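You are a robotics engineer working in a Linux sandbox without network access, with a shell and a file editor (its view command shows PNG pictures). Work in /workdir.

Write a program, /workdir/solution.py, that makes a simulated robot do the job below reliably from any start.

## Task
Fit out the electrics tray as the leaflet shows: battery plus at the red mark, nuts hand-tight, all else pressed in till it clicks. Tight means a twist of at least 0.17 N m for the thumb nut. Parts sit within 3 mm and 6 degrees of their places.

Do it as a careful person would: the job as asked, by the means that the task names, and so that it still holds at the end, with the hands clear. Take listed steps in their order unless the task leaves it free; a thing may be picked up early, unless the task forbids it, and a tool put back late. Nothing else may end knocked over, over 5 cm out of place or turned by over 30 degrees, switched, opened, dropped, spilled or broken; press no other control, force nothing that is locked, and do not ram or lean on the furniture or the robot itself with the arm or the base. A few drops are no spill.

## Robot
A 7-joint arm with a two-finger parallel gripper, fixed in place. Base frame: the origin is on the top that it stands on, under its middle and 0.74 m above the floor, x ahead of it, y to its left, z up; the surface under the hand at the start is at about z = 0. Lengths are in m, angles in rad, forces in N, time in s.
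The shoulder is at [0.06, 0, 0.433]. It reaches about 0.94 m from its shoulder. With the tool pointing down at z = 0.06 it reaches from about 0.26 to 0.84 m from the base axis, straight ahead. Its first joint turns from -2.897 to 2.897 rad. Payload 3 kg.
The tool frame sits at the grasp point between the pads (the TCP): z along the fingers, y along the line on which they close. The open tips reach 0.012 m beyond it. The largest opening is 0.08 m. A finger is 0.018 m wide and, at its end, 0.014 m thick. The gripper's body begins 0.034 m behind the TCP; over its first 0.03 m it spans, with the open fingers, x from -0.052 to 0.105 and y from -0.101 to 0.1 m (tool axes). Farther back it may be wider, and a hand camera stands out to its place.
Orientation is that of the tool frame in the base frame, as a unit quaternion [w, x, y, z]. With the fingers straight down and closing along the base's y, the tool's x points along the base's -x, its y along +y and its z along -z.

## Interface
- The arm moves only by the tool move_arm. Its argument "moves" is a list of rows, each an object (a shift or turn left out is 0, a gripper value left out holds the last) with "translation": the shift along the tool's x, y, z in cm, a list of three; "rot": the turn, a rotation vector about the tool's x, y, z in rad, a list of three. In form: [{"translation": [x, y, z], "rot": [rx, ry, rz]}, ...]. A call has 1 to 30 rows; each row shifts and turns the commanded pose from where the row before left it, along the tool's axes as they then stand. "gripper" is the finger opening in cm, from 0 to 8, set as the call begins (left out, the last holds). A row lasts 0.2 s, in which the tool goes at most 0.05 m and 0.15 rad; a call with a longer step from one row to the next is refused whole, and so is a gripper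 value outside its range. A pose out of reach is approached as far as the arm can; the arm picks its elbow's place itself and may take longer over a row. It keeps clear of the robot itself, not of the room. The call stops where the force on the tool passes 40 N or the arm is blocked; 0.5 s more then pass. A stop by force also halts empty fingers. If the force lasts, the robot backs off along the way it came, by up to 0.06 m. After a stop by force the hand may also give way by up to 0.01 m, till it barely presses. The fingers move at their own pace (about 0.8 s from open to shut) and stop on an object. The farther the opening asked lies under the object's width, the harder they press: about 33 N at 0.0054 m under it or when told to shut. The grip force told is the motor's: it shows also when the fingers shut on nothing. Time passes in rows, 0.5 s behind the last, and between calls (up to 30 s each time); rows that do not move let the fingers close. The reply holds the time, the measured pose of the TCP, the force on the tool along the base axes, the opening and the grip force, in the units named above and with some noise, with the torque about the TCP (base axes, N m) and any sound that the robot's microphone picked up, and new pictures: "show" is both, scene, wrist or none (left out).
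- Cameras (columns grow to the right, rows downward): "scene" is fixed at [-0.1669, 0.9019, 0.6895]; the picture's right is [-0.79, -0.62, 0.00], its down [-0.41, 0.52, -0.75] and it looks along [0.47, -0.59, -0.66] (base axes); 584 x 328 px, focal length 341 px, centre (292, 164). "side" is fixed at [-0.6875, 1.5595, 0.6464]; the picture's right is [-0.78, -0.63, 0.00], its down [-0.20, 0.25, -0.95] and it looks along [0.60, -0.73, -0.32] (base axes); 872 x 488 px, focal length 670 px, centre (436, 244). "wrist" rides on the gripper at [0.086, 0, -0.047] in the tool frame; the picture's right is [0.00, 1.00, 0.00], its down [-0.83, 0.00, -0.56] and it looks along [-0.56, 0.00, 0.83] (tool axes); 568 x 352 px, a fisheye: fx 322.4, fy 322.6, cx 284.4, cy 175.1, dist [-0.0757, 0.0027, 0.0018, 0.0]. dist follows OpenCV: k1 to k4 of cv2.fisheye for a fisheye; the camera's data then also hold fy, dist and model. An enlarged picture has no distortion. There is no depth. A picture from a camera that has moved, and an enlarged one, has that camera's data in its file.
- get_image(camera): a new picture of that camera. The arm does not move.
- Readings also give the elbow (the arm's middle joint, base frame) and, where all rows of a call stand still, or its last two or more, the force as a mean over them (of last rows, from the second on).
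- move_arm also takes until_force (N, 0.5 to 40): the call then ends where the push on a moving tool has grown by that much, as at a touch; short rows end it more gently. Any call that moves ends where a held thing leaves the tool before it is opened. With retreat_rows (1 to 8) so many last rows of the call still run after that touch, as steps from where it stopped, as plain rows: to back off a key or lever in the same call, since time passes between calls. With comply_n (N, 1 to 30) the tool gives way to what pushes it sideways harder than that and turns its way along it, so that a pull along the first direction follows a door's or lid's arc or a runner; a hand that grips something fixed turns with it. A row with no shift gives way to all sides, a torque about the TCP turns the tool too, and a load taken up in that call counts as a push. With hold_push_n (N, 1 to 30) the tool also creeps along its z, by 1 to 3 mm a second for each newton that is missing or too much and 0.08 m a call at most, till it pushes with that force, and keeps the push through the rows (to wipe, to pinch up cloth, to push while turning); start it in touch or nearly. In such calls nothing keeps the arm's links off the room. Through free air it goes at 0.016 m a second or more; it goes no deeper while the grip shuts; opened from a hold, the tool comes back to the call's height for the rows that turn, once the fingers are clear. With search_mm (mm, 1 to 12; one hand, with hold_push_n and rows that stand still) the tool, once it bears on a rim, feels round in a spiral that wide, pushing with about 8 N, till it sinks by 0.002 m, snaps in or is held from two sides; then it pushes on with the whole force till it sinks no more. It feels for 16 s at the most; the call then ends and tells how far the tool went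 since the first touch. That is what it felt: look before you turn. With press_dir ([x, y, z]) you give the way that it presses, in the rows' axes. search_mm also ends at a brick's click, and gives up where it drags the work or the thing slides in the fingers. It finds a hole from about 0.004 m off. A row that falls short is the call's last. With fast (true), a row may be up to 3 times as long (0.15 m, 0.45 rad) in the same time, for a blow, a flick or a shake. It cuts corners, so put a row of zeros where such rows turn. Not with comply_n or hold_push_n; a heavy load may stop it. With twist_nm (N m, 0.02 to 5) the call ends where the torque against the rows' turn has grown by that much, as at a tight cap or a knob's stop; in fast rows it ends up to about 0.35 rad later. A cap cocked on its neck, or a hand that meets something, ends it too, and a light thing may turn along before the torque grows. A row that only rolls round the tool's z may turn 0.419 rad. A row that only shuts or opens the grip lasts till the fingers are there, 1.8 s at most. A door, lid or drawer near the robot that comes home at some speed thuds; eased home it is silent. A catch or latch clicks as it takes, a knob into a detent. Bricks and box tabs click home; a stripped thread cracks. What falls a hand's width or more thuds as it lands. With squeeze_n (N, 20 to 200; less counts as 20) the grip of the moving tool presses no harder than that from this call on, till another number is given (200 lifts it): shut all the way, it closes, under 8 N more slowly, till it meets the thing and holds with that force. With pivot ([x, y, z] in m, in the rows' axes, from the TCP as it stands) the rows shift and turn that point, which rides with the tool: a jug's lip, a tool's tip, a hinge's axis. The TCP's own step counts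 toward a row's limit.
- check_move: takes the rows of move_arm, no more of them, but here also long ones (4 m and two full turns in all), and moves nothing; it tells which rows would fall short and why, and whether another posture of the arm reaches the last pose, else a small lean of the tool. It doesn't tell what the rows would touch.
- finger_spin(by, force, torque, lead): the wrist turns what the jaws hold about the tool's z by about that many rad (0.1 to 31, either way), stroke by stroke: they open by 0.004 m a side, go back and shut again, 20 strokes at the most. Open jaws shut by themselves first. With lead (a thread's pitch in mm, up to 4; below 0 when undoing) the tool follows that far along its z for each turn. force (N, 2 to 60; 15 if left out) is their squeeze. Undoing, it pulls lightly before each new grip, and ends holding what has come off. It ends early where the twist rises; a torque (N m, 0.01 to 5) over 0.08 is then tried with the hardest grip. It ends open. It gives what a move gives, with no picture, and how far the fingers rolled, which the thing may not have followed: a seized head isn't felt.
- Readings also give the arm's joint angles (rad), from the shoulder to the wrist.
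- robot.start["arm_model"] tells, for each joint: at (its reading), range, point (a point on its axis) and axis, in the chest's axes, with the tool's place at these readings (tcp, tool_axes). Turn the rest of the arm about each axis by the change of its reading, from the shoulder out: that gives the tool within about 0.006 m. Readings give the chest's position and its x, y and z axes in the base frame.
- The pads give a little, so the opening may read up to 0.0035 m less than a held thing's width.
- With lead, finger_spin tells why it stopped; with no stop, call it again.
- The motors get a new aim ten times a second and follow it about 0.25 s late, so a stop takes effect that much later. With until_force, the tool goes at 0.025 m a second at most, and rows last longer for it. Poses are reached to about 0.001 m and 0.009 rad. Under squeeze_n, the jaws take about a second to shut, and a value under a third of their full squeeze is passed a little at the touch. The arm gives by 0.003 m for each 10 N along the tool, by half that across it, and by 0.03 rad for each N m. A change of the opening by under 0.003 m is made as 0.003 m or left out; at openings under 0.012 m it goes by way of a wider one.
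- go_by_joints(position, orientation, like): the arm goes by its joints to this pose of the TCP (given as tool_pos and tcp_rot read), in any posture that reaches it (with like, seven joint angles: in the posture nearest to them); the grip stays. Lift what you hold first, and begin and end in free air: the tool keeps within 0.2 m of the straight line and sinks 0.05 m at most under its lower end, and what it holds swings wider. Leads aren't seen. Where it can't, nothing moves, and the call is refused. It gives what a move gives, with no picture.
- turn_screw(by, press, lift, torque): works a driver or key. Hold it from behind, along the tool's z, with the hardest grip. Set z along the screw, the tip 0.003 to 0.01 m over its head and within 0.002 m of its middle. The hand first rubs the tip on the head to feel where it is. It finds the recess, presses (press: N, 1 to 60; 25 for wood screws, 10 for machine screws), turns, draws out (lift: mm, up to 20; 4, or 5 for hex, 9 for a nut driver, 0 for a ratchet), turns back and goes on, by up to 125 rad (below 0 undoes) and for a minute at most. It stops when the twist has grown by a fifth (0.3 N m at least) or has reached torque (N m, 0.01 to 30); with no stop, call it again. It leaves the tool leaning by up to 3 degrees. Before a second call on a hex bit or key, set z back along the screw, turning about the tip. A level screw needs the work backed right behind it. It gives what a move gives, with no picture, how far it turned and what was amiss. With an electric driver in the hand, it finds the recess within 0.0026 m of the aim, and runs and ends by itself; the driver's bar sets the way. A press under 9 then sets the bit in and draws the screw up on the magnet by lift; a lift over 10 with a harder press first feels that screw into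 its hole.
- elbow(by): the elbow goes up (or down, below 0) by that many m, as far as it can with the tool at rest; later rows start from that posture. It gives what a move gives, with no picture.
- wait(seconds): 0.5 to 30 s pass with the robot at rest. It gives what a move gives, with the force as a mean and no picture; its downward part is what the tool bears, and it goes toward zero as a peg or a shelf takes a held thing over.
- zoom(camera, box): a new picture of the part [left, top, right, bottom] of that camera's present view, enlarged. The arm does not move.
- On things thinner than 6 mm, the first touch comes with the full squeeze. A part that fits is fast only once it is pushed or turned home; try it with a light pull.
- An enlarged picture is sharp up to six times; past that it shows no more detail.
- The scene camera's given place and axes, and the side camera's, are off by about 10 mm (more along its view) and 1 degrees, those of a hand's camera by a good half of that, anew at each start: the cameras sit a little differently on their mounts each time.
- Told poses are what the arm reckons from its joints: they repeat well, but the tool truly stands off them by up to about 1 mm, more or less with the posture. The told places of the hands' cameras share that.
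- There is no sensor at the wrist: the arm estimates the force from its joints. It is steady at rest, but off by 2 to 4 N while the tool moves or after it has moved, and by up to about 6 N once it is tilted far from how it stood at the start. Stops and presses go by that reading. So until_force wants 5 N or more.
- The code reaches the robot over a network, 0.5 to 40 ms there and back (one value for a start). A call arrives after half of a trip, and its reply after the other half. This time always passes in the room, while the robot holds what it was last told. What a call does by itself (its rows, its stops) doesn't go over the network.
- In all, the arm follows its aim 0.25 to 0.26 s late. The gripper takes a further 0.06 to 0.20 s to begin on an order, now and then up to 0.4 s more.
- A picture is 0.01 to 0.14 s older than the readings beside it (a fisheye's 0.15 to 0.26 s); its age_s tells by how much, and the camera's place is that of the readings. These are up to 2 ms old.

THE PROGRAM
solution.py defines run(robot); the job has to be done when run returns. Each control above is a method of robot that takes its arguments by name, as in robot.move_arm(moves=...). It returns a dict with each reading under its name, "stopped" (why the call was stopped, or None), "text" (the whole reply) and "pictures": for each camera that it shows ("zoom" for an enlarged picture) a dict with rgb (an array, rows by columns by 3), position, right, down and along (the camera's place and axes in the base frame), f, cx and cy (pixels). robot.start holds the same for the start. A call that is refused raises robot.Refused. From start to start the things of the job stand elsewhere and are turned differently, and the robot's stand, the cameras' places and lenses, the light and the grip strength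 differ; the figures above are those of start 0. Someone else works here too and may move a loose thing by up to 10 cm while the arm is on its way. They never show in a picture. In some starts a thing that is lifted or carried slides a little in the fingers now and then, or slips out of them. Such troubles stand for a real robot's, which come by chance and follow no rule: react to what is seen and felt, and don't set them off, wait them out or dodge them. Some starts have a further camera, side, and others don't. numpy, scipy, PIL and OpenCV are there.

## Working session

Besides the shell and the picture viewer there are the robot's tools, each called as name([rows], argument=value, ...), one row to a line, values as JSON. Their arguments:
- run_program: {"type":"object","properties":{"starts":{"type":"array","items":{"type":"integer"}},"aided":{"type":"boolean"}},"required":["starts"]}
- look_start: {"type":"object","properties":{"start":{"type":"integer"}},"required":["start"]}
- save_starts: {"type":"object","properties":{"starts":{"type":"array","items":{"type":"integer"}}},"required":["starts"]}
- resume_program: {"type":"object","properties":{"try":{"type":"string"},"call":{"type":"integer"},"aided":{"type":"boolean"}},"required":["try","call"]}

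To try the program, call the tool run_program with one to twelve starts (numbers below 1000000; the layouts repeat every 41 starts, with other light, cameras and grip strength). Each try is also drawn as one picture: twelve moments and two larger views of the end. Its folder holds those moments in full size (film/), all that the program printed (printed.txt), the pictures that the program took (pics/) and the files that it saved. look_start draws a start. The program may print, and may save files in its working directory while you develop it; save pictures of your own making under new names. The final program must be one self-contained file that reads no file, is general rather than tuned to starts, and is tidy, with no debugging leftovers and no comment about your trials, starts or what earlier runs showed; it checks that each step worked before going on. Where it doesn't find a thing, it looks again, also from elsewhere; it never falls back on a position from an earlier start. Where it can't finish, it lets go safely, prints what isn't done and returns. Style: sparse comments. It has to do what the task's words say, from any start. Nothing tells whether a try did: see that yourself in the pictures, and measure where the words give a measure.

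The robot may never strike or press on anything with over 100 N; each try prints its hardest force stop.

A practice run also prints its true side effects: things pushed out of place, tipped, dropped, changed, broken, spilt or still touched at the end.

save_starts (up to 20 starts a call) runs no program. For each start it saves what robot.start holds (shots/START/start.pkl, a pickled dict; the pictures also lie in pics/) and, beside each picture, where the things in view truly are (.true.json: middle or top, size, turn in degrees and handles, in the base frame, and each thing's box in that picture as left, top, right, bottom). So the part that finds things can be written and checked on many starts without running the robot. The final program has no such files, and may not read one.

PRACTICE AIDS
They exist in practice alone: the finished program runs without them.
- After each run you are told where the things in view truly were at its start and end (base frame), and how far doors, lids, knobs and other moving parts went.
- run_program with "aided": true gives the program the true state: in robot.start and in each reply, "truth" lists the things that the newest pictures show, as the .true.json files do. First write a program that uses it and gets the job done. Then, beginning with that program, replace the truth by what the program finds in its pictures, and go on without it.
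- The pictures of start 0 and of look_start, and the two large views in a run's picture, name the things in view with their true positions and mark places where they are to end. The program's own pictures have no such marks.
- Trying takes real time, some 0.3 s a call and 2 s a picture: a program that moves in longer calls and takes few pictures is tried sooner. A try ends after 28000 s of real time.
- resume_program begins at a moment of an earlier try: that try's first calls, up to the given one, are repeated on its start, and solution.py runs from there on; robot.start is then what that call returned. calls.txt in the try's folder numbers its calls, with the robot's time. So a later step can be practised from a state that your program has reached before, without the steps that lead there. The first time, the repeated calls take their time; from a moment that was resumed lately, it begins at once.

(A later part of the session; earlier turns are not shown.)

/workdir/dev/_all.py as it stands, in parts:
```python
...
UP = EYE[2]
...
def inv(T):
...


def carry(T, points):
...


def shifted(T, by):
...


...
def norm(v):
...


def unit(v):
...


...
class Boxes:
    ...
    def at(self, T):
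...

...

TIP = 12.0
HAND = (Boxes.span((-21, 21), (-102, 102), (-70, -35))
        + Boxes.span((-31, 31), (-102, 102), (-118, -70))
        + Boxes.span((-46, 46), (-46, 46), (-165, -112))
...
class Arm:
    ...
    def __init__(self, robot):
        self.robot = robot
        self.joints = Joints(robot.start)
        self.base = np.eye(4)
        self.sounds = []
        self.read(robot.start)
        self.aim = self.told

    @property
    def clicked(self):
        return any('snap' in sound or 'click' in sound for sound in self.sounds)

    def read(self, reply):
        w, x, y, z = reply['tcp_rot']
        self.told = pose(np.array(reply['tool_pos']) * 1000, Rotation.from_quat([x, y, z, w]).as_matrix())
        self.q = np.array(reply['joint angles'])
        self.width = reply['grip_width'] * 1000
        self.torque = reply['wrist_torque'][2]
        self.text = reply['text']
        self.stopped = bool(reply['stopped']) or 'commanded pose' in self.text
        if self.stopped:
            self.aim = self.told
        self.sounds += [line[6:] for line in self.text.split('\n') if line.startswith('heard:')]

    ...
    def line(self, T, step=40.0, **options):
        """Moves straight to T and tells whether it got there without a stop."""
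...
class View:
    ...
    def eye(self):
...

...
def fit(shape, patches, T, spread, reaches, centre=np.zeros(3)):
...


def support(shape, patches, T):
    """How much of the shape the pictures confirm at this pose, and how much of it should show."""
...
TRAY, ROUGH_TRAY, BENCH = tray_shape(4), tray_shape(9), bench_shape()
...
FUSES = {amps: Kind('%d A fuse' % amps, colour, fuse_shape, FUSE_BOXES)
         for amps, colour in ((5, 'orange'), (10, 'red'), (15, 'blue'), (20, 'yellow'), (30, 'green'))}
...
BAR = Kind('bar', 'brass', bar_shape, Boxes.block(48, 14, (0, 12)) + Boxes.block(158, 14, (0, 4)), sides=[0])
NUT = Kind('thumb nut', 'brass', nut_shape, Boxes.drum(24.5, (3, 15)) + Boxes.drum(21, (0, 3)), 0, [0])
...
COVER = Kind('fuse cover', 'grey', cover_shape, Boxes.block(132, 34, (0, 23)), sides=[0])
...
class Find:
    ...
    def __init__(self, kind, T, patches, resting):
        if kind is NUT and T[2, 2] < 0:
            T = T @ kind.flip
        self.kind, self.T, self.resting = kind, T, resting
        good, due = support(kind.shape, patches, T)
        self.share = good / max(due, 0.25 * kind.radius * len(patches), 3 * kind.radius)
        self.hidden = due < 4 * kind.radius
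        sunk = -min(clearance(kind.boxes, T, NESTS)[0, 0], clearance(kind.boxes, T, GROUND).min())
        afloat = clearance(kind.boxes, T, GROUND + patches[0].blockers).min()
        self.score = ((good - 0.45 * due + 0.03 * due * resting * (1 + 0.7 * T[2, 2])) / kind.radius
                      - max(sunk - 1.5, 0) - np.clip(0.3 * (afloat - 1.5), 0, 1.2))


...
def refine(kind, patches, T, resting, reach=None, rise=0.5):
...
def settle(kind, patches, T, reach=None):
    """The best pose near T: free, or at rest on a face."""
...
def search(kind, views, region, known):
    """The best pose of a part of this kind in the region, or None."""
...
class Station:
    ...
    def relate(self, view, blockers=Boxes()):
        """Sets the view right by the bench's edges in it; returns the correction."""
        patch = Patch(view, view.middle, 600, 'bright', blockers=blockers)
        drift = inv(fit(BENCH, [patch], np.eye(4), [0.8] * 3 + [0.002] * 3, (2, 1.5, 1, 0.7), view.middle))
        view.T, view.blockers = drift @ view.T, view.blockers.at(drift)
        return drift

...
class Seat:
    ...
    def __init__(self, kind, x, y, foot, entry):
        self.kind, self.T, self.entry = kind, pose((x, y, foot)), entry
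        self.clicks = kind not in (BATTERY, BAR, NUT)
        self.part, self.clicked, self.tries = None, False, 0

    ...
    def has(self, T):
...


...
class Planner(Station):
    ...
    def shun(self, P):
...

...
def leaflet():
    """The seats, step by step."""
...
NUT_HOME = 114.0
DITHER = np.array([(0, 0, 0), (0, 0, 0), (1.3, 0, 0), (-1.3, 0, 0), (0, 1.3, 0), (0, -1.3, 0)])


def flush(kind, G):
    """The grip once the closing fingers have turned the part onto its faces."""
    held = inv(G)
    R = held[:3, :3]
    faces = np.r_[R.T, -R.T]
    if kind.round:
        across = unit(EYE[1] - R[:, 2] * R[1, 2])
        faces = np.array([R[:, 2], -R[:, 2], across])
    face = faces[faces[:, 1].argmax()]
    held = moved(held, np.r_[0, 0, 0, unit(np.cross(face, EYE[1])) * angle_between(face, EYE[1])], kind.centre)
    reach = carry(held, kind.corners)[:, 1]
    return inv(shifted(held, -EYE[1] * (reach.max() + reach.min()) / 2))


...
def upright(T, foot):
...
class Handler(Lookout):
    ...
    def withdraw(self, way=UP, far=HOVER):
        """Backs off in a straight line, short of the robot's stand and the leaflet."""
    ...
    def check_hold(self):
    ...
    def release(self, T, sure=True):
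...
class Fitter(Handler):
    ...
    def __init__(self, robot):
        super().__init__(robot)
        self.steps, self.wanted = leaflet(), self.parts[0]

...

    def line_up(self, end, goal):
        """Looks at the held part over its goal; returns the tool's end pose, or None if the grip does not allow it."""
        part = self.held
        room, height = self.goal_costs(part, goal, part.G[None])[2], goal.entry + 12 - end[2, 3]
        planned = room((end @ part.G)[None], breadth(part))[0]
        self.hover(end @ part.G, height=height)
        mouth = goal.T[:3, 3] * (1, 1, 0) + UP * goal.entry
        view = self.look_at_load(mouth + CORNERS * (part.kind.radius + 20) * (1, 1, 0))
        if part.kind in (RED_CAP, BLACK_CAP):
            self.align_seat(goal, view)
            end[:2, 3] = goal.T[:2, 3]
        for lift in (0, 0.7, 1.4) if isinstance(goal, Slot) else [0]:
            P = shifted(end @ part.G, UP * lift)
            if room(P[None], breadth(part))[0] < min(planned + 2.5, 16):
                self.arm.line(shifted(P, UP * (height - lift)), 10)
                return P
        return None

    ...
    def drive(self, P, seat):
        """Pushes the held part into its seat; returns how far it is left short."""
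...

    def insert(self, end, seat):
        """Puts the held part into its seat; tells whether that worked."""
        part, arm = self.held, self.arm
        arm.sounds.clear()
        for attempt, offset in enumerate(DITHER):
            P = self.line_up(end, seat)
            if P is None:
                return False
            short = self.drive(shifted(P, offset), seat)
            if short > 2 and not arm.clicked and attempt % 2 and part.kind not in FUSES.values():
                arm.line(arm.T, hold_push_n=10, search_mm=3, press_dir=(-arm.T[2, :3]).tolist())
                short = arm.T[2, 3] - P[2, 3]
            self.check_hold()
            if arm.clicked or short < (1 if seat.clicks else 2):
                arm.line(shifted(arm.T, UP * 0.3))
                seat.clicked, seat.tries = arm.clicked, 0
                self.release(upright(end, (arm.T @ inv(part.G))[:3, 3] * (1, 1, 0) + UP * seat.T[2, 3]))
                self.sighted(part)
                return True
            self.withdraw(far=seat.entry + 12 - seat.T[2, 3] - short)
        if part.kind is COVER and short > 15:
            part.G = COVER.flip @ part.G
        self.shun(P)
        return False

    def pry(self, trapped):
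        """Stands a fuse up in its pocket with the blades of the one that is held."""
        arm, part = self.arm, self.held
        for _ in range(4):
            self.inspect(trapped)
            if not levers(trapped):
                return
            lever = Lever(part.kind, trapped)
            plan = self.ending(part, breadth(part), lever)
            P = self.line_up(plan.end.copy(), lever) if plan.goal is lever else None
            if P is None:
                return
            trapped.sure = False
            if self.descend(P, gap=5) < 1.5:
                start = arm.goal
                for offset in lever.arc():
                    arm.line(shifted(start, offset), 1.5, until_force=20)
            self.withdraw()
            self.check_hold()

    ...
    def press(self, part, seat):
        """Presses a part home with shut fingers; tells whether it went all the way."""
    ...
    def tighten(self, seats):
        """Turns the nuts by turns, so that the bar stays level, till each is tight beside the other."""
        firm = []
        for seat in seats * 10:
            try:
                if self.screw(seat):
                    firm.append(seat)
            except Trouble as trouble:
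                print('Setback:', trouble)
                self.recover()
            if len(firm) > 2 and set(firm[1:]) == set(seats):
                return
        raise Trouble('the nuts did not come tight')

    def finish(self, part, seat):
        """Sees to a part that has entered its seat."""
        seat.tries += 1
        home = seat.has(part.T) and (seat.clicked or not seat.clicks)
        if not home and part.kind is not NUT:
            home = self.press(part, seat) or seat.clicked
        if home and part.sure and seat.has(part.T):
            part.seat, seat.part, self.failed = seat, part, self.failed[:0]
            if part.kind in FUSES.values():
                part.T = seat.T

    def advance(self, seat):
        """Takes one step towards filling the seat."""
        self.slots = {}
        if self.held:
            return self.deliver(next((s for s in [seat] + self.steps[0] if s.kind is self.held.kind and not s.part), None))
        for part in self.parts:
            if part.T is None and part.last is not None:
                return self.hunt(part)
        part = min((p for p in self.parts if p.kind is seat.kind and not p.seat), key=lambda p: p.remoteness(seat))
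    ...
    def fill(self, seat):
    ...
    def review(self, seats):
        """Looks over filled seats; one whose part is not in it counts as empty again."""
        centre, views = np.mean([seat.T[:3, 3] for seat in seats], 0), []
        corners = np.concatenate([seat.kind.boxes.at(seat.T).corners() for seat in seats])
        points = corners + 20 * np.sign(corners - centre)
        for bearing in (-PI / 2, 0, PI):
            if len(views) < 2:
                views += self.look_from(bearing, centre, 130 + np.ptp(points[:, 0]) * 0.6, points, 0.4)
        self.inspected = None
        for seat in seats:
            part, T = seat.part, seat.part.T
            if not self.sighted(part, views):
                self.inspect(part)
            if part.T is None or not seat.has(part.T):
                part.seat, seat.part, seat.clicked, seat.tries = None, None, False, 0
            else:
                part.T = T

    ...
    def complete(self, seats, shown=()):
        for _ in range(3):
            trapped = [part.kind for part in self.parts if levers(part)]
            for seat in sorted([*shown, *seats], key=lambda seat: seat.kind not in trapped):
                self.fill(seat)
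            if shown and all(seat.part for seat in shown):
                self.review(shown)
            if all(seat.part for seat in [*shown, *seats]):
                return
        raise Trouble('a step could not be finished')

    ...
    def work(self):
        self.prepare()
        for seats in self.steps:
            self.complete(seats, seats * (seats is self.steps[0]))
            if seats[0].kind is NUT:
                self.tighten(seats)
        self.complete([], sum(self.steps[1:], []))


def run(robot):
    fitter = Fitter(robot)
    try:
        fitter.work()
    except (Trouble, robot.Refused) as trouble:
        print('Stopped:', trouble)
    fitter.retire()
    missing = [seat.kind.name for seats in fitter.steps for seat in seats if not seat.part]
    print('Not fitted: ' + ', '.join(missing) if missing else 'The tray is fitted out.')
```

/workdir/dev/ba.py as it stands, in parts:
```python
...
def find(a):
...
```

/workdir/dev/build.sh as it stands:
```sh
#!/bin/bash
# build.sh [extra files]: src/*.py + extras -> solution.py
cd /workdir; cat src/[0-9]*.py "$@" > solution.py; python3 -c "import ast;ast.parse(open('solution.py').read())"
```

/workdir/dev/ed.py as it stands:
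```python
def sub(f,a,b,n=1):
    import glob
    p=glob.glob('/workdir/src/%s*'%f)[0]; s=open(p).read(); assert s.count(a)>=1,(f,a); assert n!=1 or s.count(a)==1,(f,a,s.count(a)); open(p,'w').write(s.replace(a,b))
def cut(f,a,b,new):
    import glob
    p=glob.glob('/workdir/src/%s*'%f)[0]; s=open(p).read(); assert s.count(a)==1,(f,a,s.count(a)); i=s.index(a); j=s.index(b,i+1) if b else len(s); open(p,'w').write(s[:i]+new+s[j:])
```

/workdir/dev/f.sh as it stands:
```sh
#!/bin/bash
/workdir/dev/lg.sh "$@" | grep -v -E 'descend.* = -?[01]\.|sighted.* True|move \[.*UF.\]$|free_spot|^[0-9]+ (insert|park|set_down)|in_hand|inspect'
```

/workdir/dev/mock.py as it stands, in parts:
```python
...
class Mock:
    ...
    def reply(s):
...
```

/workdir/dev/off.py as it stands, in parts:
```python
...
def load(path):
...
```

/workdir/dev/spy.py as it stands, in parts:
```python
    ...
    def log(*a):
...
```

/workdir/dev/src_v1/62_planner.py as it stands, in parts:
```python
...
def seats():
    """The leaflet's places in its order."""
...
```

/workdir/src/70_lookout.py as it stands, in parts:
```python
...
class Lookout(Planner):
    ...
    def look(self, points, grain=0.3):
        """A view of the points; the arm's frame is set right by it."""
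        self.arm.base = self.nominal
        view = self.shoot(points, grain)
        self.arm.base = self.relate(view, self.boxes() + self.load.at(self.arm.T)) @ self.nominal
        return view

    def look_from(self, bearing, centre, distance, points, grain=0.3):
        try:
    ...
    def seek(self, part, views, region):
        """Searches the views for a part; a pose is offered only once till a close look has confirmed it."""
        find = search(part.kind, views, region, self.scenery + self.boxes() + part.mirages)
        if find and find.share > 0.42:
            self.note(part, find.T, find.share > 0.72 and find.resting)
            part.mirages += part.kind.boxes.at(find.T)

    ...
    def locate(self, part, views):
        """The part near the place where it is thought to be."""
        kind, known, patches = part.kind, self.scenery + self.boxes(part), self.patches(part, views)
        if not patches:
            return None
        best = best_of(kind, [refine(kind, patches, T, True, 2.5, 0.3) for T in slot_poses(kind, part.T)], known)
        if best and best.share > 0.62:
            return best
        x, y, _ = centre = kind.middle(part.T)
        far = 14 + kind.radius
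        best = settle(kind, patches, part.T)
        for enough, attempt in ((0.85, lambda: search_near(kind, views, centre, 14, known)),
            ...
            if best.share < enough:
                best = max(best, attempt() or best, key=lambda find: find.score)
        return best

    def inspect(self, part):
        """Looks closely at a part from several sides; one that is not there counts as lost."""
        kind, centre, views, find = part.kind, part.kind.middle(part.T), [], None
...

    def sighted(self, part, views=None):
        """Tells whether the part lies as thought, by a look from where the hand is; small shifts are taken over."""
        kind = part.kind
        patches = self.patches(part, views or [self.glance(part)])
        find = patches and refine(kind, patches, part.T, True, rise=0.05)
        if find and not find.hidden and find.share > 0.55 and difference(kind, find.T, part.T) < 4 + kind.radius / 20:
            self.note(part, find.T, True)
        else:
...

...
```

```bash
cd /workdir; python3 -c "import mujoco; print(mujoco.__version__)"; dev/f.sh 044_start80 56 100 | cut -c1-170;  dev/f.sh 044_start80 331 402 | cut -c1-170
```

```text
3.10.0
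56 ###### [15 A fuse -68]
56 helper_for <15 A fuse [321.5 52.8 11.8]> = <30 A fuse [304.1 -10.2 18.1]> (7s cpu)
56 next (2.2 30 A fuse P=[304.1 -10.2 35.4]/y-89,t0 Lever310^0 w5 )
69 pry <15 A fuse [321.5 52.8 11.8]>
69 !refused go_by_joints it found no way there; nothing moved [0.44, 0.53, -0.21, 2.74, 2.37, 0.16, 1.0] [-0.7, 0.29, 0.27, 2.89, -1.11, 0.14, -2.49]
73 v13 !refused go_by_joints it found no way there; nothing moved [-0.61, 0.33, 0.18, 2.86, -1.2, 0.11, -2.42] [0.45, 0.44, -0.25, 2.69, 2.11, 0.01, -0.87]
77 v14 locate ([321.7 52.8 11.2] z0.09,-1.0,-0.0 0.75 R) ERR[0.7 -0.2 -0.8] tilt 90/90
77 ending <30 A fuse None> 5.00 [30 A fuse 311] = (1.0 Lever311^0 )
85 descend = 6.29
86 !refused go_by_joints it found no way there; nothing moved [-0.1, 0.51, -0.0, 2.95, 0.01, -0.33, -0.21] [0.06, 0.18, 0.1, 2.86, 1.64, -0.02, -1.58]
93 v16 v17 locate ([321.6 52.6 11.5] z0.09,-1.0,-0.0 0.81 R) ERR[0.6 -0.4 -0.5] tilt 90/90
93 ending <30 A fuse None> 5.11 [30 A fuse 310] = (1.3 Lever310^0 )
97 ending <30 A fuse None> 5.09 [30 A fuse -8] = (3.1 Seat-8^0 )
331 pry <15 A fuse [321.6 52.6 11.5]>
338 v45 v46 locate ([321.4 52.7 11.2] z0.09,-1.0,-0.0 0.80 R) ERR[0.4 -0.3 -0.8] tilt 90/90
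338 ending <5 A fuse None> 5.00 [5 A fuse 310] = (0.9 Lever310^0 )
346 descend = 5.02
348 !refused go_by_joints it found no way there; nothing moved [-0.1, 0.28, -0.01, 3.02, -0.01, -0.15, -0.2] [0.31, 0.4, -0.18, 2.69, 2.15, 0.08, -2.1]
355 v48 v49 locate ([321.6 52.7 11.5] z0.1,-1.0,0.0 0.82 R) ERR[0.6 -0.3 -0.5] tilt 89/90
355 ending <5 A fuse None> 5.04 [5 A fuse 310] = (0.7 Lever310^0 )
365 descend = 5.07
373 v51 v52 locate ([321.5 52.8 11.2] z0.09,-1.0,-0.0 0.75 R) ERR[0.5 -0.2 -0.8] tilt 90/90
373 ending <5 A fuse None> 5.07 [5 A fuse 310] = (0.9 Lever310^0 )
383 descend = 5.88
391 v54 v55 locate ([321.6 52.6 11.6] z0.09,-1.0,0.0 0.81 R) ERR[0.6 -0.4 -0.4] tilt 89/90
391 ending <5 A fuse None> 5.07 [5 A fuse 310] = (0.9 Lever310^0 )
399 descend = 5.47
400 ending <5 A fuse None> 5.10 [5 A fuse -108] = (0.3 Seat-108^0 )
401 go_b [114.8 85.6 272.5] F [0.5 3.5 1.1] w0.0 ['heard: thud', 'stopped: the held thing left the tool']
401 !insert Trouble the arm was stopped on its way
401 hunt <5 A fuse None>
```

```bash
cd /workdir; cat > dev/clicks.py <<'E'
import re,sys,glob,collections
st=collections.defaultdict(list)
for f in sum([sorted(glob.glob('/workdir/runs/%s*/log.txt'%a)) for a in sys.argv[1:]],[]):
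    snap=False
    for l in open(f):
        if re.search(r'\d +(insert|press) ',l): snap=False
        if 'snap' in l or 'click' in l: snap=True
        m=re.search(r'drive .*\[(\D.*|\d+ A fuse) (-?\d+)\] = (-?[\d.]+)',l)
        if m:
            k='fuse' if 'A fuse' in m[1] else m[1]; st[k].append((snap,float(m[3]),f.split('/')[-2][-9:],l.split()[0]))
for k,v in st.items():
    c=[x[1] for x in v if x[0]]
    print(k,'clicked',len(c),(min(c),max(c)) if c else '', 'no:',[(x[1],x[2].split('t')[-1],x[3]) if x[1]<2 and k not in('battery','bar','thumb nut') else round(x[1],1) for x in v if not x[0]])
E
python3 dev/clicks.py 040 041 042 043 044
```

```text
fuse clicked 104 (-2.95, 1.09) no: [(1.47, '41', '386'), 2.6, 2.1, (1.46, '41', '416'), 2.6, 2.5, (1.19, '41', '563'), (-0.62, '46', '134'), 16.2, (1.33, '47', '694'), 2.3, 4.3, 9.4, (1.54, '63', '359'), (-1.52, '63', '369'), 9.3, 10.1, (1.22, '63', '562'), 10.6, 4.8, (1.35, '77', '746'), 11.4, 5.7, 5.4, 4.0, (-2.62, '104', '203'), 4.3, 4.9, 5.0, 4.5, 2.0, 4.0, 2.6, 5.2, (1.5, '118', '413'), 3.3, 4.5, 2.0, (1.02, '43', '1217'), 9.2, (1.84, '49', '394'), 10.6, (1.44, '49', '618'), 2.5, 2.0, (1.88, '57', '346'), (0.61, '57', '357'), 3.4, (0.15, '57', '577'), (1.36, '57', '936'), (1.21, '57', '948'), 2.9, 3.4, 3.9, 3.3, 2.9, (1.9, '57', '1553'), 3.8, (1.49, '57', '1574'), 9.6, 9.9, (1.49, '57', '1607'), 10.5, 10.9, (0.27, '57', '1637'), (-0.97, '57', '1664'), 5.1, 3.4, 3.5, 3.7, 2.5, 4.2, (1.74, '67', '206'), 2.2, 2.4, 3.0, 3.1, (1.61, '67', '259'), 5.4, 9.7, 10.0, 6.5, 5.5, 5.4, 4.7, 3.7, 5.7, 5.0, 4.0, 3.7, (0.58, '80', '201'), 5.9, 10.4, 6.3, 5.9, 6.1, 9.3, 6.5, 6.1, 6.5, 6.1, 10.2, 6.7, 7.1, 6.2, 6.1, 9.4, 10.0, 5.8, 10.8, 5.0, 5.0, 4.9, 4.2, 4.5, 5.2, 10.2, 9.2, 8.1, 8.3, 8.6, 9.0, 8.8, 3.6, 2.7, 2.3, 5.4, 2.5, 10.7, (1.03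, '80', '1720'), (1.13, '80', '1730'), 2.1, 2.0, 2.8, 2.9, 5.2, (0.55, '81', '494'), 2.8, (1.4, '86', '346'), 4.4, (1.37, '86', '431'), 10.7, 2.3]
fuse cover clicked 8 (-2.38, -0.28) no: [(-2.29, '50', '842'), (-0.97, '53', '924'), 17.5, 18.6, 18.2, 18.7, 18.3, 18.7, 18.3, 18.7, 18.1, 19.1, 19.1, 19.1, 18.8, 19.1, 18.4, 18.7, 18.6, 18.8, 18.8, 18.8, 19.0, 18.9, 19.1, 19.0, 18.8, 18.8, 18.2, 18.2, 18.1, 17.8, 18.1, 18.3, 17.9, 17.9, 17.9, 18.1, 19.1, 19.0, 18.9, 19.2, 18.9, 19.1, 18.7, 18.7, 18.5, 18.4, 19.0, 18.9, 18.7, 18.8, 18.8, 18.4, 18.6, 18.7, 18.7, 18.6, 18.5, 18.2, 18.5, 18.5, 18.5, 18.8, 18.4, 18.4, 18.5, 18.6, 18.7, 18.4, 18.6, 18.8, 18.6, 18.8, 18.6, 18.9, 18.8, 19.0, 19.3, 18.9, 18.6, 18.4, 18.2, 18.4, 18.4, 18.4, 18.4, 18.4, 18.5, 18.8, 18.7, 18.8, (0.22, '118', '672'), (0.03, '67', '662')]
relay clicked 23 (-1.49, 1.63) no: [16.0, 16.6, 14.7, 19.9, (-1.69, '52', '1101'), 18.6, 10.6]
flasher clicked 12 (-0.68, 1.67) no: []
regulator clicked 12 (-4.06, 0.99) no: [7.4, 7.7, 9.1, 7.7, 24.4, 24.8, 24.8, 25.1, 24.8, 25.4, 24.8, 25.1, 24.4, 24.6, 23.5, 24.4, 24.2, 24.7, 24.6, 25.1, 24.8, 24.9]
ignition unit clicked 12 (-0.9, 1.4) no: []
battery clicked 0  no: [-0.7, -0.6, -0.1, 0.1, -0.8, -0.4, -0.9, -0.7, -0.6, 0.2, -0.7, 0.1]
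bar clicked 0  no: [-1.0, -0.7, 1.1, 0.4, -0.8, -0.4, -0.8, 0.1, 17.9, 17.7, -0.6, 0.0]
thumb nut clicked 0  no: [12.2, 12.4, 13.8, 13.9, 11.1, 11.5, 0.2, -1.4, 0.2, -0.3, 0.3, -1.1, 8.9, 9.3, -0.1, -1.0, -0.8, 0.2, 8.7, -0.4, 9.6, 10.1, 9.4, 9.2, -0.1, -2.8, 6.7, 6.6, 6.2, 5.7, 3.7, 8.6, 5.4, 5.1, 1.2, 2.4, 0.7, 5.7, 6.9, 8.2, 9.0, 2.4, 2.2, -0.9, -1.5, -0.3, -1.1]
red cap clicked 8 (-1.39, 1.25) no: [6.0]
black cap clicked 9 (-1.75, -0.18) no: []
```

```bash
cd /workdir; for a in "040_start50 830 870" "040_start53 915 950" "044_start118 660 700" "044_start67 650 690" "040_start52 1090 1120"; do echo "== $a"; set -- $a; awk -v a=$2 -v b=$3 '$1>=a && $1<=b' runs/$1/log.txt | grep -v -E 'refused|view|ending' | cut -c1-150 | head -24; done; grep -c -E 'drive .*cover.* = 1[789]' runs/04[0-4]*/log.txt | grep -v ':0'
```

```text
== 040_start50 830 870
 834 1253  in_hand 0.91 shift [ 0.  -0.5  0.2] turn [0.3 1.2 0.4] w33.5 
 841 1262   . move [-117.7  -48.6   53.5] F [-0.7 -0.4  3.8] w33.5 ['stopped in row 12: UF']
 842 1264  drive [-116.6  -48.5   54.2]/y-179,t36 [fuse cover -58] = -2.29 
 843 1265  release [-58.6 -48.   25. ]/y0,t180
 847 1270  sighted  True Find([-58.4 -47.8  36.5] z[-0.0, -0.0, 1.0] 0.87 R)   moved 0.6
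 847 1270 = True 
 847 1270 finish <fuse cover [-58.4 -47.8  36.5]> [fuse cover -58]
 847 1270  press <fuse cover [-58.4 -47.8  36.5]> [fuse cover -58]
 855 1280   . move [-58.  -48.1  60. ] F [-0.7  1.2  1.7] w0.0 ['heard: snap', 'stopped in row 9: UF']
 858 1284   sighted  True Find([-57.7 -47.9  36.5] z[-0.0, 0.0, 1.0] 0.89 R)   moved 0.5
 858 1284  = True 
 858 1284 ###### [relay -100]
 858 1284 next_step <relay [-189.3 -162.5   18.8]> [relay -100] = Plan(0.6 relay P=[-193.1 -162.9   34. ]/y7,t0 Seat-100^0 w30 ) 
 858 1284 pick Plan(0.6 relay P=[-193.1 -162.9   34. ]/y7,t0 Seat-100^0 w30 )
 862 1291  sighted relay True Find([-190.1 -162.7   18.8] z[-0.0, -0.0, 1.0] 0.90 R) ERR[-0.1  0.3 -0.2] tilt 0/0  moved 0.9
 868 1298  descend [-193.8 -163.1   34. ]/y6,t0 [0. 0. 1.] 14.00 = -0.01 
== 040_start53 915 950
 916 1323  in_hand 0.88 shift [-0.3  0.3 -0.6] turn [0.1 0.9 0.3] w33.6 
 923 1332   . move [-109.4  -48.6   49.3] F [ 1.2 -0.6  5.2] w33.6 ['stopped in row 12: UF']
 924 1334   . move [-109.   -48.5   48.8] F [0.7 0.9 1.7] w33.6 ['stopped in row 10: UF']
 924 1334  drive [-108.4  -48.5   49.8]/y-179,t39 [fuse cover -58] = -0.97 
 925 1335  release [-58.4 -48.1  25. ]/y0,t180
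 929 1339  sighted  True Find([-58.1 -48.   36.5] z[-0.0, -0.0, 1.0] 0.83 R)   moved 0.3
 929 1339 = True 
 929 1339 finish <fuse cover [-58.1 -48.   36.5]> [fuse cover -58]
 929 1339  press <fuse cover [-58.1 -48.   36.5]> [fuse cover -58]
 934 1348   . move [-58.  -47.6  60. ] F [-1.2  0.4  3.6] w0.0 ['heard: snap', 'stopped in row 14: UF']
 937 1351   sighted  True Find([-57.7 -47.8  36.5] z[-0.0, 0.0, 1.0] 0.83 R)   moved 0.4
 937 1351  = True 
 937 1351 ###### [relay -100]
 937 1351 inspect <relay [188.9  49.9  28.2]>
 944 1362  locate <relay [188.9  49.9  28.2]> _ = Find([190.1  49.8  27.1] z[0.0, 0.0, 1.0] 0.86 R) ERR[-0.1  1.  -0.9] tilt 0/0 
 944 1362 next_step <relay [190.1  49.8  27.1]> [relay -100] = Plan(0.8 relay P=[190.1  53.6  42.3]/y-89,t0 Seat-100^0 w30 ) 
 944 1362 pick Plan(0.8 relay P=[190.1  53.6  42.3]/y-89,t0 Seat-100^0 w30 )
 948 1367  sighted relay True Find([190.   49.8  27.1] z[0.0, 0.0, 1.0] 0.85 R) ERR[-0.2  1.  -0.9] tilt 0/0  moved 0.3
== 044_start118 660 700
 664  890  in_hand 0.95 shift [-0.1  0.  -0. ] turn [-0.  -0.4 -0.4] w33.4 
 671  899   . move [-102.3  -47.1   51.4] F [-0.7  0.5  3.4] w33.4 ['stopped in row 11: UF']
 672  902   . move [-102.3  -47.2   50.7] F [0.8 0.8 3.7] w33.4 ['stopped in row 11: UF']
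 672  902  drive [-101.7  -47.7   50.4]/y-180,t8 [fuse cover -58] = 0.22 
 673  902  release [-58.6 -47.5  25. ]/y0,t180
 677  907  sighted  True Find([-58.8 -47.8  36.5] z[-0.0, -0.0, 1.0] 0.87 R)   moved 1.0
 677  907 = True 
 677  907 finish <fuse cover [-58.8 -47.8  36.5]> [fuse cover -58]
 677  907  press <fuse cover [-58.8 -47.8  36.5]> [fuse cover -58]
 685  916   . move [-58.6 -48.2  60. ] F [ 3.2  0.  -1.6] w0.0 ['heard: snap', 'stopped in row 9: UF']
 688  919   sighted  True Find([-57.9 -48.   36.5] z[-0.0, -0.0, 1.0] 0.88 R)   moved 0.2
 688  919  = True 
 688  919 ###### [relay -100]
 688  919 next_step <relay [189.9  49.8  27.3]> [relay -100] = Plan(0.6 relay P=[189.9  46.   42.5]/y-269,t0 Seat-100^0 w30 ) 
 688  919 pick Plan(0.6 relay P=[189.9  46.   42.5]/y-269,t0 Seat-100^0 w30 )
 693  924  sighted relay True Find([189.8  49.8  27.3] z[0.0, -0.0, 1.0] 0.86 R) ERR[-0.2 -0.2 -0.7] tilt 0/0  moved 0.1
 699  932  descend [189.9  46.   42.5]/y-269,t0 [0. 0. 1.] 14.00 = 0.07 
== 044_start67 650 690
 654  912  in_hand 0.86 shift [1.8 0.7 0.8] turn [0.4 0.1 0.2] w33.7 
 661  921   . move [ -0.9 -46.3  54.3] F [-0.9  1.5  2.4] w33.7 ['stopped in row 11: UF']
 662  924   . move [ -1.  -46.2  54. ] F [-0.7  0.7  1.9] w33.7 ['stopped in row 11: UF']
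 662  924  drive [ -0.7 -46.9  53.9]/y-179,t0 [fuse cover -58] = 0.03 
 663  924  release [-58.2 -47.3  25. ]/y-180,t180
 668  929  sighted  True Find([-58.6 -47.6  36.5] z[0.0, 0.0, 1.0] 0.79 R)   moved 0.9
 668  929 = True 
 668  929 finish <fuse cover [-58.6 -47.6  36.5]> [fuse cover -58]
 668  929  press <fuse cover [-58.6 -47.6  36.5]> [fuse cover -58]
 673  936   . move [-57.9 -47.9  60.8] F [ 0.1 -0.2  2.8] w0.0 ['heard: snap', 'stopped in row 13: UF']
 676  940   sighted  True Find([-57.8 -47.8  36.5] z[-0.0, 0.0, 1.0] 0.83 R)   moved 0.5
 676  940  = True 
 676  940 ###### [relay -100]
 676  940 next_step <relay [ 72.7 180.6  11.9]> [relay -100] = Plan(8.5 relay P=[ 72.7 180.6  14.6]/y86,t0 floor w38 ) 
 676  940 pick Plan(8.5 relay P=[ 72.7 180.6  14.6]/y86,t0 floor w38 )
 681  946  sighted relay True Find([ 72.5 179.7  11.9] z[1.0, -0.07, 0.0] 0.93 R) ERR[-1.1 -1.3 -0.1] tilt 89/90  moved 1.2
 687  954  descend [ 72.5 179.7  14.6]/y85,t0 [0. 0. 1.] 14.00 = 0.39 
 690  958 = True 
 690  958 set_down [ 0.  24.5 12. ]/y0,t90 [relay -100]
 690  958  free_spot <relay None> [ 0.  24.5 12. ]/y0,t90 38.00 [ 72.4 178.9  47.9] [relay -100] = [ -37.4 -150.6   12. ]/y-67,t90 
== 040_start52 1090 1120
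1091 1562   . move [-37.6   3.8  81.9] F [ 1.4 -2.7 -0.4] w29.0 ['stopped in row 2: UF']
1091 1562  drive [-37.6   4.3  62.1]/y-269,t-17 [relay -35] = 19.89 
1092 1567  . move [-36.3   7.   71.5] F [ 2.1 -0.9 -2.1] w29.0 ['the tool went since the first touch: [0.0033, -0.0014, -0.0103]', 'stopped in row 1: 
1096 1570  in_hand 0.67 shift [2.6 0.  4.9] turn [ 0.1 -1.7 -0.4] w29.0 ERR[ 0.5 -4.1  1. ] tilt 1/18
1100 1577   . move [-36.6   8.5  72.1] F [ 3.2 -2.2 -0.8] w29.0 ['stopped in row 7: UF']
1101 1580   . move [-36.6   3.1  65.8] F [ 0.3 -2.7 -1.1] w29.3 ['stopped in row 14: UF']
1101 1580  drive [-36.4   7.2  67.5]/y-269,t-16 [relay -35] = -1.69 
1102 1581  release [-35.3   1.2  25. ]/y-180,t180
1106 1585  sighted  False Find([-34.6   0.1  44. ] z[0.0, 0.0, 1.0] 0.43 R) ERR[ 1.4 -6.9 -0. ] tilt 0/46  moved 1.8
1106 1585 = True 
1106 1585 inspect <relay [-35.3   1.2  44. ]>
1112 1594  locate <relay [-35.3   1.2  44. ]> _ = Find([-34.9  -1.4  51.2] z[-0.0, 0.75, -0.67] 0.61 free) ERR[ 1.1 -8.4  7.2] tilt 131/46 
1115 1599  locate <relay [-35.3   1.2  44. ]> _ = Find([-35.   -0.9  50.4] z[-0.06, 0.75, -0.66] 0.57 free) ERR[ 1.  -7.9  6.4] tilt 131/46 
1115 1599 next_step <relay [-35.   -0.9  50.4]> [relay -35] = Plan(8.2 relay P=[-34.7   3.2  59.4]/y-87,t2 floor w30 ) 
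1115 1599 pick Plan(8.2 relay P=[-34.7   3.2  59.4]/y-87,t2 floor w30 )
1119 1605  sighted relay True Find([-35.6  -0.3  50.4] z[-0.01, 0.75, -0.66] 0.73 R) ERR[ 0.4 -7.3  6.4] tilt 131/46  moved 2.3
runs/040_start63/log.txt:90
```

```bash
cd /workdir; cp -r src dev/src_v2c
cat > dev/e.py <<'E'
from ed import *
# nut
sub('47',"""        if kind is NUT and T[2, 2] < 0:
            T = T @ kind.flip
""","")
sub('70',"find.share > 0.72 and find.resting)","find.share > 0.72 and find.resting and part.kind is not NUT)")
sub('70',"""                best = max(best, attempt() or best, key=lambda find: find.score)
        return best
""","""                best = max(best, attempt() or best, key=lambda find: find.score)
        if kind is NUT:
            best = max(best, settle(kind, patches, best.T @ kind.flip), key=lambda find: find.score)
        return best
""")
# aim
sub('20',"""        self.torque = reply""","""        self.force = np.array(reply['ft_force'])
        self.torque = reply""")
sub('20',"""            self.aim = self.told
            return False
        return True

    def nudge""","""            self.aim = self.told
            return False
        R = self.told[:3, :3]
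        held_to = shifted(self.told, -R @ (self.force @ R * GIVE))
        if norm(held_to[:3, 3] - self.aim[:3, 3]) > 3:  # near its own body the robot cuts a move short unasked
            self.aim = held_to
        return True

    def nudge""")
sub('20',"TIP = 12.0\n","TIP = 12.0\nGIVE = np.array([0.15, 0.15, 0.3])\n")
# review heights
sub('70',"def sighted(self, part, views=None):","def sighted(self, part, views=None, lifts=(0,)):")
sub('70',"""        find = patches and refine(kind, patches, part.T, True, rise=0.05)
""","""        find = patches and max((refine(kind, patches, shifted(part.T, UP * lift), True, rise=0.05) for lift in lifts),
                               key=lambda find: find.score)
""")
sub('80',"if not self.sighted(part, views):","if not self.sighted(part, views, (0, 3.2)):")
# board shift
cut('50',"        drift = inv(fit(BENCH","        view.T, view.blockers = drift","""        near, far = (fit(BENCH, [patch], np.eye(4), [spread, spread, 0.8] + [0.002] * 3, reaches, view.middle)
                     for spread, reaches in ((0.8, (2, 1.5, 1, 0.7)), (3, (5, 3.5, 2, 1.2, 0.7))))
        drift = inv(far if support(BENCH, [patch], far)[0] > 1.2 * support(BENCH, [patch], near)[0] + 25 else near)
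""")
sub('70',"""self.load.at(self.arm.T)) @ self.nominal
        return view""","""self.load.at(self.arm.T)) @ self.nominal
        slip = (carry(self.arm.base @ inv(self.nominal), [view.middle])[0] - view.middle) * (1, 1, 0)
        self.nominal = shifted(self.nominal, 0.5 * slip * (norm(slip) > 1.8))
        return view""")
# insertion
cut('80',"DITHER =","def flush","""DITHER = [(0, 0), (0, 0), (1.3, 0), (-1.3, 0), (0, 1.2), (0, -1.2), (2.4, 0), (-2.4, 0)]


""")
sub('80',"def line_up(self, end, goal):","def line_up(self, end, goal, loose=False):")
sub('80',"(part.kind.radius + 20) * (1, 1, 0))\n        if part.kind in (RED","(part.kind.radius + 20) * (1, 1, 0), loose)\n        if part.kind in (RED")
cut('80',"    def insert(self","    def pry(self",'''    def insert(self, end, seat):
        """Puts the held part into its seat; tells whether that worked."""
        part, kind, arm = self.held, self.held.kind, self.arm
        depth, bottomed = seat.entry - seat.T[2, 3], 0
        arm.sounds.clear()
        for attempt, offset in enumerate(DITHER):
            P = self.line_up(end, seat, attempt > 0)
            if P is None:
                return False
            short = self.drive(shifted(P, unit(P[:3, :2].T * (1, 1, 0)).T @ offset), seat)
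            if short > 2 and not arm.clicked and attempt % 2 and kind not in FUSES.values():
                arm.line(arm.T, hold_push_n=10, search_mm=3, press_dir=(-arm.T[2, :3]).tolist())
                short = arm.T[2, 3] - P[2, 3]
            self.check_hold()
            bottomed += abs(short) < 1.2
            upended = (kind is NUT and short < -2.2) or (kind is COVER and short > 15 and attempt > 2)
            if arm.clicked or bottomed > 2 or (short < 2 and not upended and (kind is COVER or not seat.clicks)):
                arm.line(shifted(arm.T, UP * 0.3))
                seat.clicked, seat.tries = arm.clicked, 0
                self.release(upright(end, (arm.T @ inv(part.G))[:3, 3] * (1, 1, 0) + UP * seat.T[2, 3]))
                self.sighted(part)
                return True
            self.withdraw(far=max(depth + 12 - short, 8))
            if upended:
                part.G = kind.flip @ part.G
                return False
            if short > depth + 2.5 and kind is not COVER:
                part.G = shifted(part.G, UP * (short - depth))
        self.shun(P)
        return False

''')
cut('80',"    def finish(self","    def advance(self",'''    def finish(self, part, seat):
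        """Sees to a part that has entered its seat. One that does not click is taken out again, twice at the most."""
        seat.tries += 1
        home = seat.has(part.T) and (seat.clicked or not seat.clicks)
        if not home and part.kind is not NUT:
            home = self.press(part, seat) or seat.clicked
        if home and seat.clicks and not seat.clicked and seat.doubts < 2:
            seat.tries, seat.doubts = 3, seat.doubts + 1
        elif home and part.sure and seat.has(part.T):
            part.seat, seat.part, self.failed = seat, part, self.failed[:0]
            if part.kind in FUSES.values():
                part.T = seat.T

''')
sub('62',"self.part, self.clicked, self.tries = None, False, 0","self.part, self.clicked, self.tries, self.doubts = None, False, 0, 0")
sub('80',"part.seat, seat.part, seat.clicked, seat.tries = None, None, False, 0","part.seat, seat.part, seat.tries = None, None, 0")
E
cd dev && python3 e.py && ./build.sh && grep -n "seat.clicked" ../src/80*
```

```text
271:                seat.clicked, seat.tries = arm.clicked, 0
353:        seat.clicked |= arm.clicked
393:        home = seat.has(part.T) and (seat.clicked or not seat.clicks)
395:            home = self.press(part, seat) or seat.clicked
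396:        if home and seat.clicks and not seat.clicked and seat.doubts < 2:
419:        seat.clicked = False
```

```bash
cd /workdir; grep -n -E 'screw|review|######|drive.*nut' runs/044_start67/log.txt | tail -42 | cut -c1-120 | awk '{$1="";print}' | tr '\n' ';' | sed 's/\[thumb nut/[/g' | cut -c1-2500; echo; awk '$1>=1560 && $1<=1640' runs/044_start67/log.txt | grep -v -E 'refused|view|ending' | cut -c1-200 | head -30
```

```text
 1670 ###### [ -115]; 1700 drive [-114.9 67.6 134.9]/y-15,t0 [ -115] = -0.09; 1705 ###### [ 25]; 1800 drive [ 24.9 67.3 135.1]/y45,t-3 [ 25] = -2.79; 1812 screw [ -115]; 1878 screw [ 25]; 1939 screw [ -115]; 2005 screw [ 25]; 2056 screw [ -115]; 2145 screw [ 25]; 2194 screw [ -115]; 2230 screw [ 25]; 2282 screw [ -115]; 2316 screw [ 25]; 2366 screw [ -115]; 2400 screw [ 25]; 2450 screw [ -115]; 2499 screw [ 25]; 2541 screw [ -115]; 2602 screw [ 25]; 2650 ###### [red cap -85]; 2688 ###### [black cap -5]; 2729 review _; 2752 ###### [ 25]; 2788 drive [ 23.6 65.6 137.8]/y46,t11 [ 25] = 6.66; 2798 drive [ 23.5 65.3 137.6]/y46,t10 [ 25] = 6.61; 2858 drive [ 25.1 67.4 135.3]/y44,t1 [ 25] = 6.21; 2867 drive [ 25.4 68.1 135.6]/y44,t4 [ 25] = 5.69; 2935 drive [ 20.4 63.8 139.6]/y44,t-9 [ 25] = 3.68; 2944 drive [ 20.5 63.9 139.4]/y44,t-8 [ 25] = 8.57; 2976 drive [ 24.2 66.8 134. ]/y44,t-1 [ 25] = 5.40; 2986 drive [ 24.3 66.7 134. ]/y44,t-1 [ 25] = 5.10; 3042 drive [ 26.2 68.6 134.5]/y44,t11 [ 25] = 1.24; 3218 drive [ 24.5 67.6 134.6]/y44,t0 [ 25] = 2.39; 3231 drive [ 24.3 67.7 134.4]/y44,t0 [ 25] = 0.69; 3268 drive [ 24.3 66.4 133.6]/y44,t0 [ 25] = 5.70; 3277 drive [ 23.9 66.4 133.4]/y44,t-1 [ 25] = 6.92; 3294 drive [ 24.4 66.5 135.9]/y44,t-1 [ 25] = 8.17; 3303 drive [ 21.6 66.7 135.8]/y44,t-1 [ 25] = 8.99; 3356 drive [ 25.4 67.5 134.5]/y45,t0 [ 25]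 = 2.43; 3367 drive [ 25.4 67.7 134.7]/y45,t0 [ 25] = 2.25; 3376 review _;

1562 2499 = True 
1562 2499 screw [thumb nut 25]
1572 2509  descend [ 25.  67. 136.]/y-195,t0 = 0.44 
1573 2529  . fing [ 23.9  67.9 139. ] F [ 0.4  1.8 -1.3] w38.0 ['fingers rolled: 6.004', 'strokes: 3']
1587 2541 = False 
1587 2541 screw [thumb nut -115]
1597 2556  descend [-115.   67.  136.]/y-15,t0 = -0.15 
1598 2591  . fing [-116.2   68.3  136.1] F [-0.1  1.3 -1.1] w36.6 ['fingers rolled: 6.004', 'strokes: 4']
1612 2602 = False 
1612 2602 screw [thumb nut 25]
1620 2611  descend [ 25.  67. 136.]/y-180,t0 = 0.64 
1621 2638  . fing [ 25.1  66.4 135.2] F [ 0.3  1.2 -1.1] w38.3 ['fingers rolled: 2.321', 'strokes: 4', 'stopped: the twist at the wrist rose to the torque asked for']
1635 2650 = True 
1635 2650 ###### [red cap -85]
1635 2650 next_step <red cap [-424.6  -43.7    8.5]> [red cap -85] = Plan(1.2 red cap P=[-418.7  -44.9   15.2]/y-190,t0 Seat-85^0 w16 ) 
1635 2650 pick Plan(1.2 red cap P=[-418.7  -44.9   15.2]/y-190,t0 Seat-85^0 w16 )
1640 2657  sighted red cap True Find([-423.3  -44.1    8.5] z[0.0, -0.0, 1.0] 0.93 R) ERR[ 0.9 -0.3  0.5] tilt 0/0  moved 1.6
```

```bash
cd /workdir; cat > dev/e.py <<'E'
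from ed import *
sub('80',"if short > depth + 2.5 and kind is not COVER:","if short > depth + 2.5 and attempt == 1 and kind not in (COVER, *FUSES.values()):")
sub('80',"self.steps, self.wanted = leaflet(), self.parts[0]","self.steps, self.wanted, self.tight = leaflet(), self.parts[0], False")
sub('80',"""set(firm[1:]) == set(seats):
                return""","""set(firm[1:]) == set(seats):
                self.tight = True
                return""")
sub('80',"""            if part.kind in FUSES.values():
                part.T = seat.T
""","""            self.tight &= part.kind not in (BAR, NUT)
            if part.kind in FUSES.values():
                part.T = seat.T
""")
sub('80',"""                self.fill(seat)
            if shown""","""                self.fill(seat)
            nuts = [seat for seat in [*shown, *seats] if seat.kind is NUT and seat.part]
            if len(nuts) == 2 and not self.tight:
                self.tighten(nuts)
            if shown""")
sub('80',"""            if seats[0].kind is NUT:
                self.tighten(seats)
""","")
sub('90',"""    print('Not fitted""","""    missing += ['the nuts are not tight'] * (not fitter.tight)
    print('Not fitted""")
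sub('90',"'Not fitted: '","'Not done: '")
E
cd dev && python3 e.py && ./build.sh; cat off.py | head -30; cat t_pry.py | head -30
```

```text
# offline helpers: exec the src, unpack views
import pickle, glob, time, sys
import numpy as np, cv2
def load_src():
    code=''.join(open(f).read() for f in sorted(glob.glob('/workdir/src/[0-9]*.py')))
    open('/workdir/dev/_all.py','w').write(code)
load_src()
sys.path.insert(0,'/workdir/dev')
from _all import *
import _all
def unpack(d):
    v=View.__new__(View); v.__dict__.update(d)
    v.rgb=cv2.imdecode(d['rgb'],1); v.valid=cv2.imdecode(d['valid'],0); v.blockers=Boxes(); v.gains=d.get('gains',np.ones(3,np.float32)); return v
def load(path):
    D=pickle.load(open(path+'/data.pkl','rb')); D['views']=[unpack(v) for v in D['views']]; return D
def save(name,rgb): cv2.imwrite('/workdir/viz/'+name+'.png',np.ascontiguousarray(np.clip(rgb,0,255).astype(np.uint8)[...,::-1]))
from sim import *
def setupF(st):
    S=Fitter(Mock(st if os.path.exists('/workdir/shots/%d'%st) else 0)); S.set_board(board_of(st)); S.furnish(Boxes(*pickle.load(open('leaf.pkl','rb'))[st]))
    for p,d in zip(S.parts,pickle.load(open('det_%d.pkl'%st,'rb'))): p.T=d[1]
    return S
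for st in map(int,sys.argv[1:]):
    S=setupF(st); tr=[p for p in S.parts if levers(p)][0]; seat=[s for s in S.steps[0] if s.kind is tr.kind][0]
    t0=time.time(); print(st,tr.kind.name,S.pinch(tr,tr.T,seat).cost)
    for k in range(3):
        S.slots={}
        h=S.helper_for(tr); lv=Lever(h.kind,tr); pl=S.next_step(h,lv); print('  helper',h.kind.name,h.T[2,2].round(2),pl.cost,type(pl.goal).__name__,pl.push,deg(pl.P),'%.0fs'%(time.time()-t0))
        if pl.goal is lv or pl.goal is None: break
        pl.part.T=pl.goal.T; pl.part.moves+=1
    d=lv.T[:3,0]
    for flip in (1,-1):
      for gap in (2.5,4):
        R=np.array([d,flip*UP,np.cross(d,flip*UP)]).T
        tr.T=tr.kind.placed(R,lv.T[:3,3]+d*(lv.wall-gap)+UP*(9.5-0.9)+R[:,2]*3.5); S.slots={}
        pl=S.next_step(tr,seat); print('   standing',flip,gap,tr.kind.middle(tr.T).round(1),pl.cost,type(pl.goal).__name__,pl.push,pl.cost<99 and (deg(pl.P),pl.width,pl.P[:3,3].round(1),pl.part.kind.name),'%.0fs'%(time.time()-t0))
```

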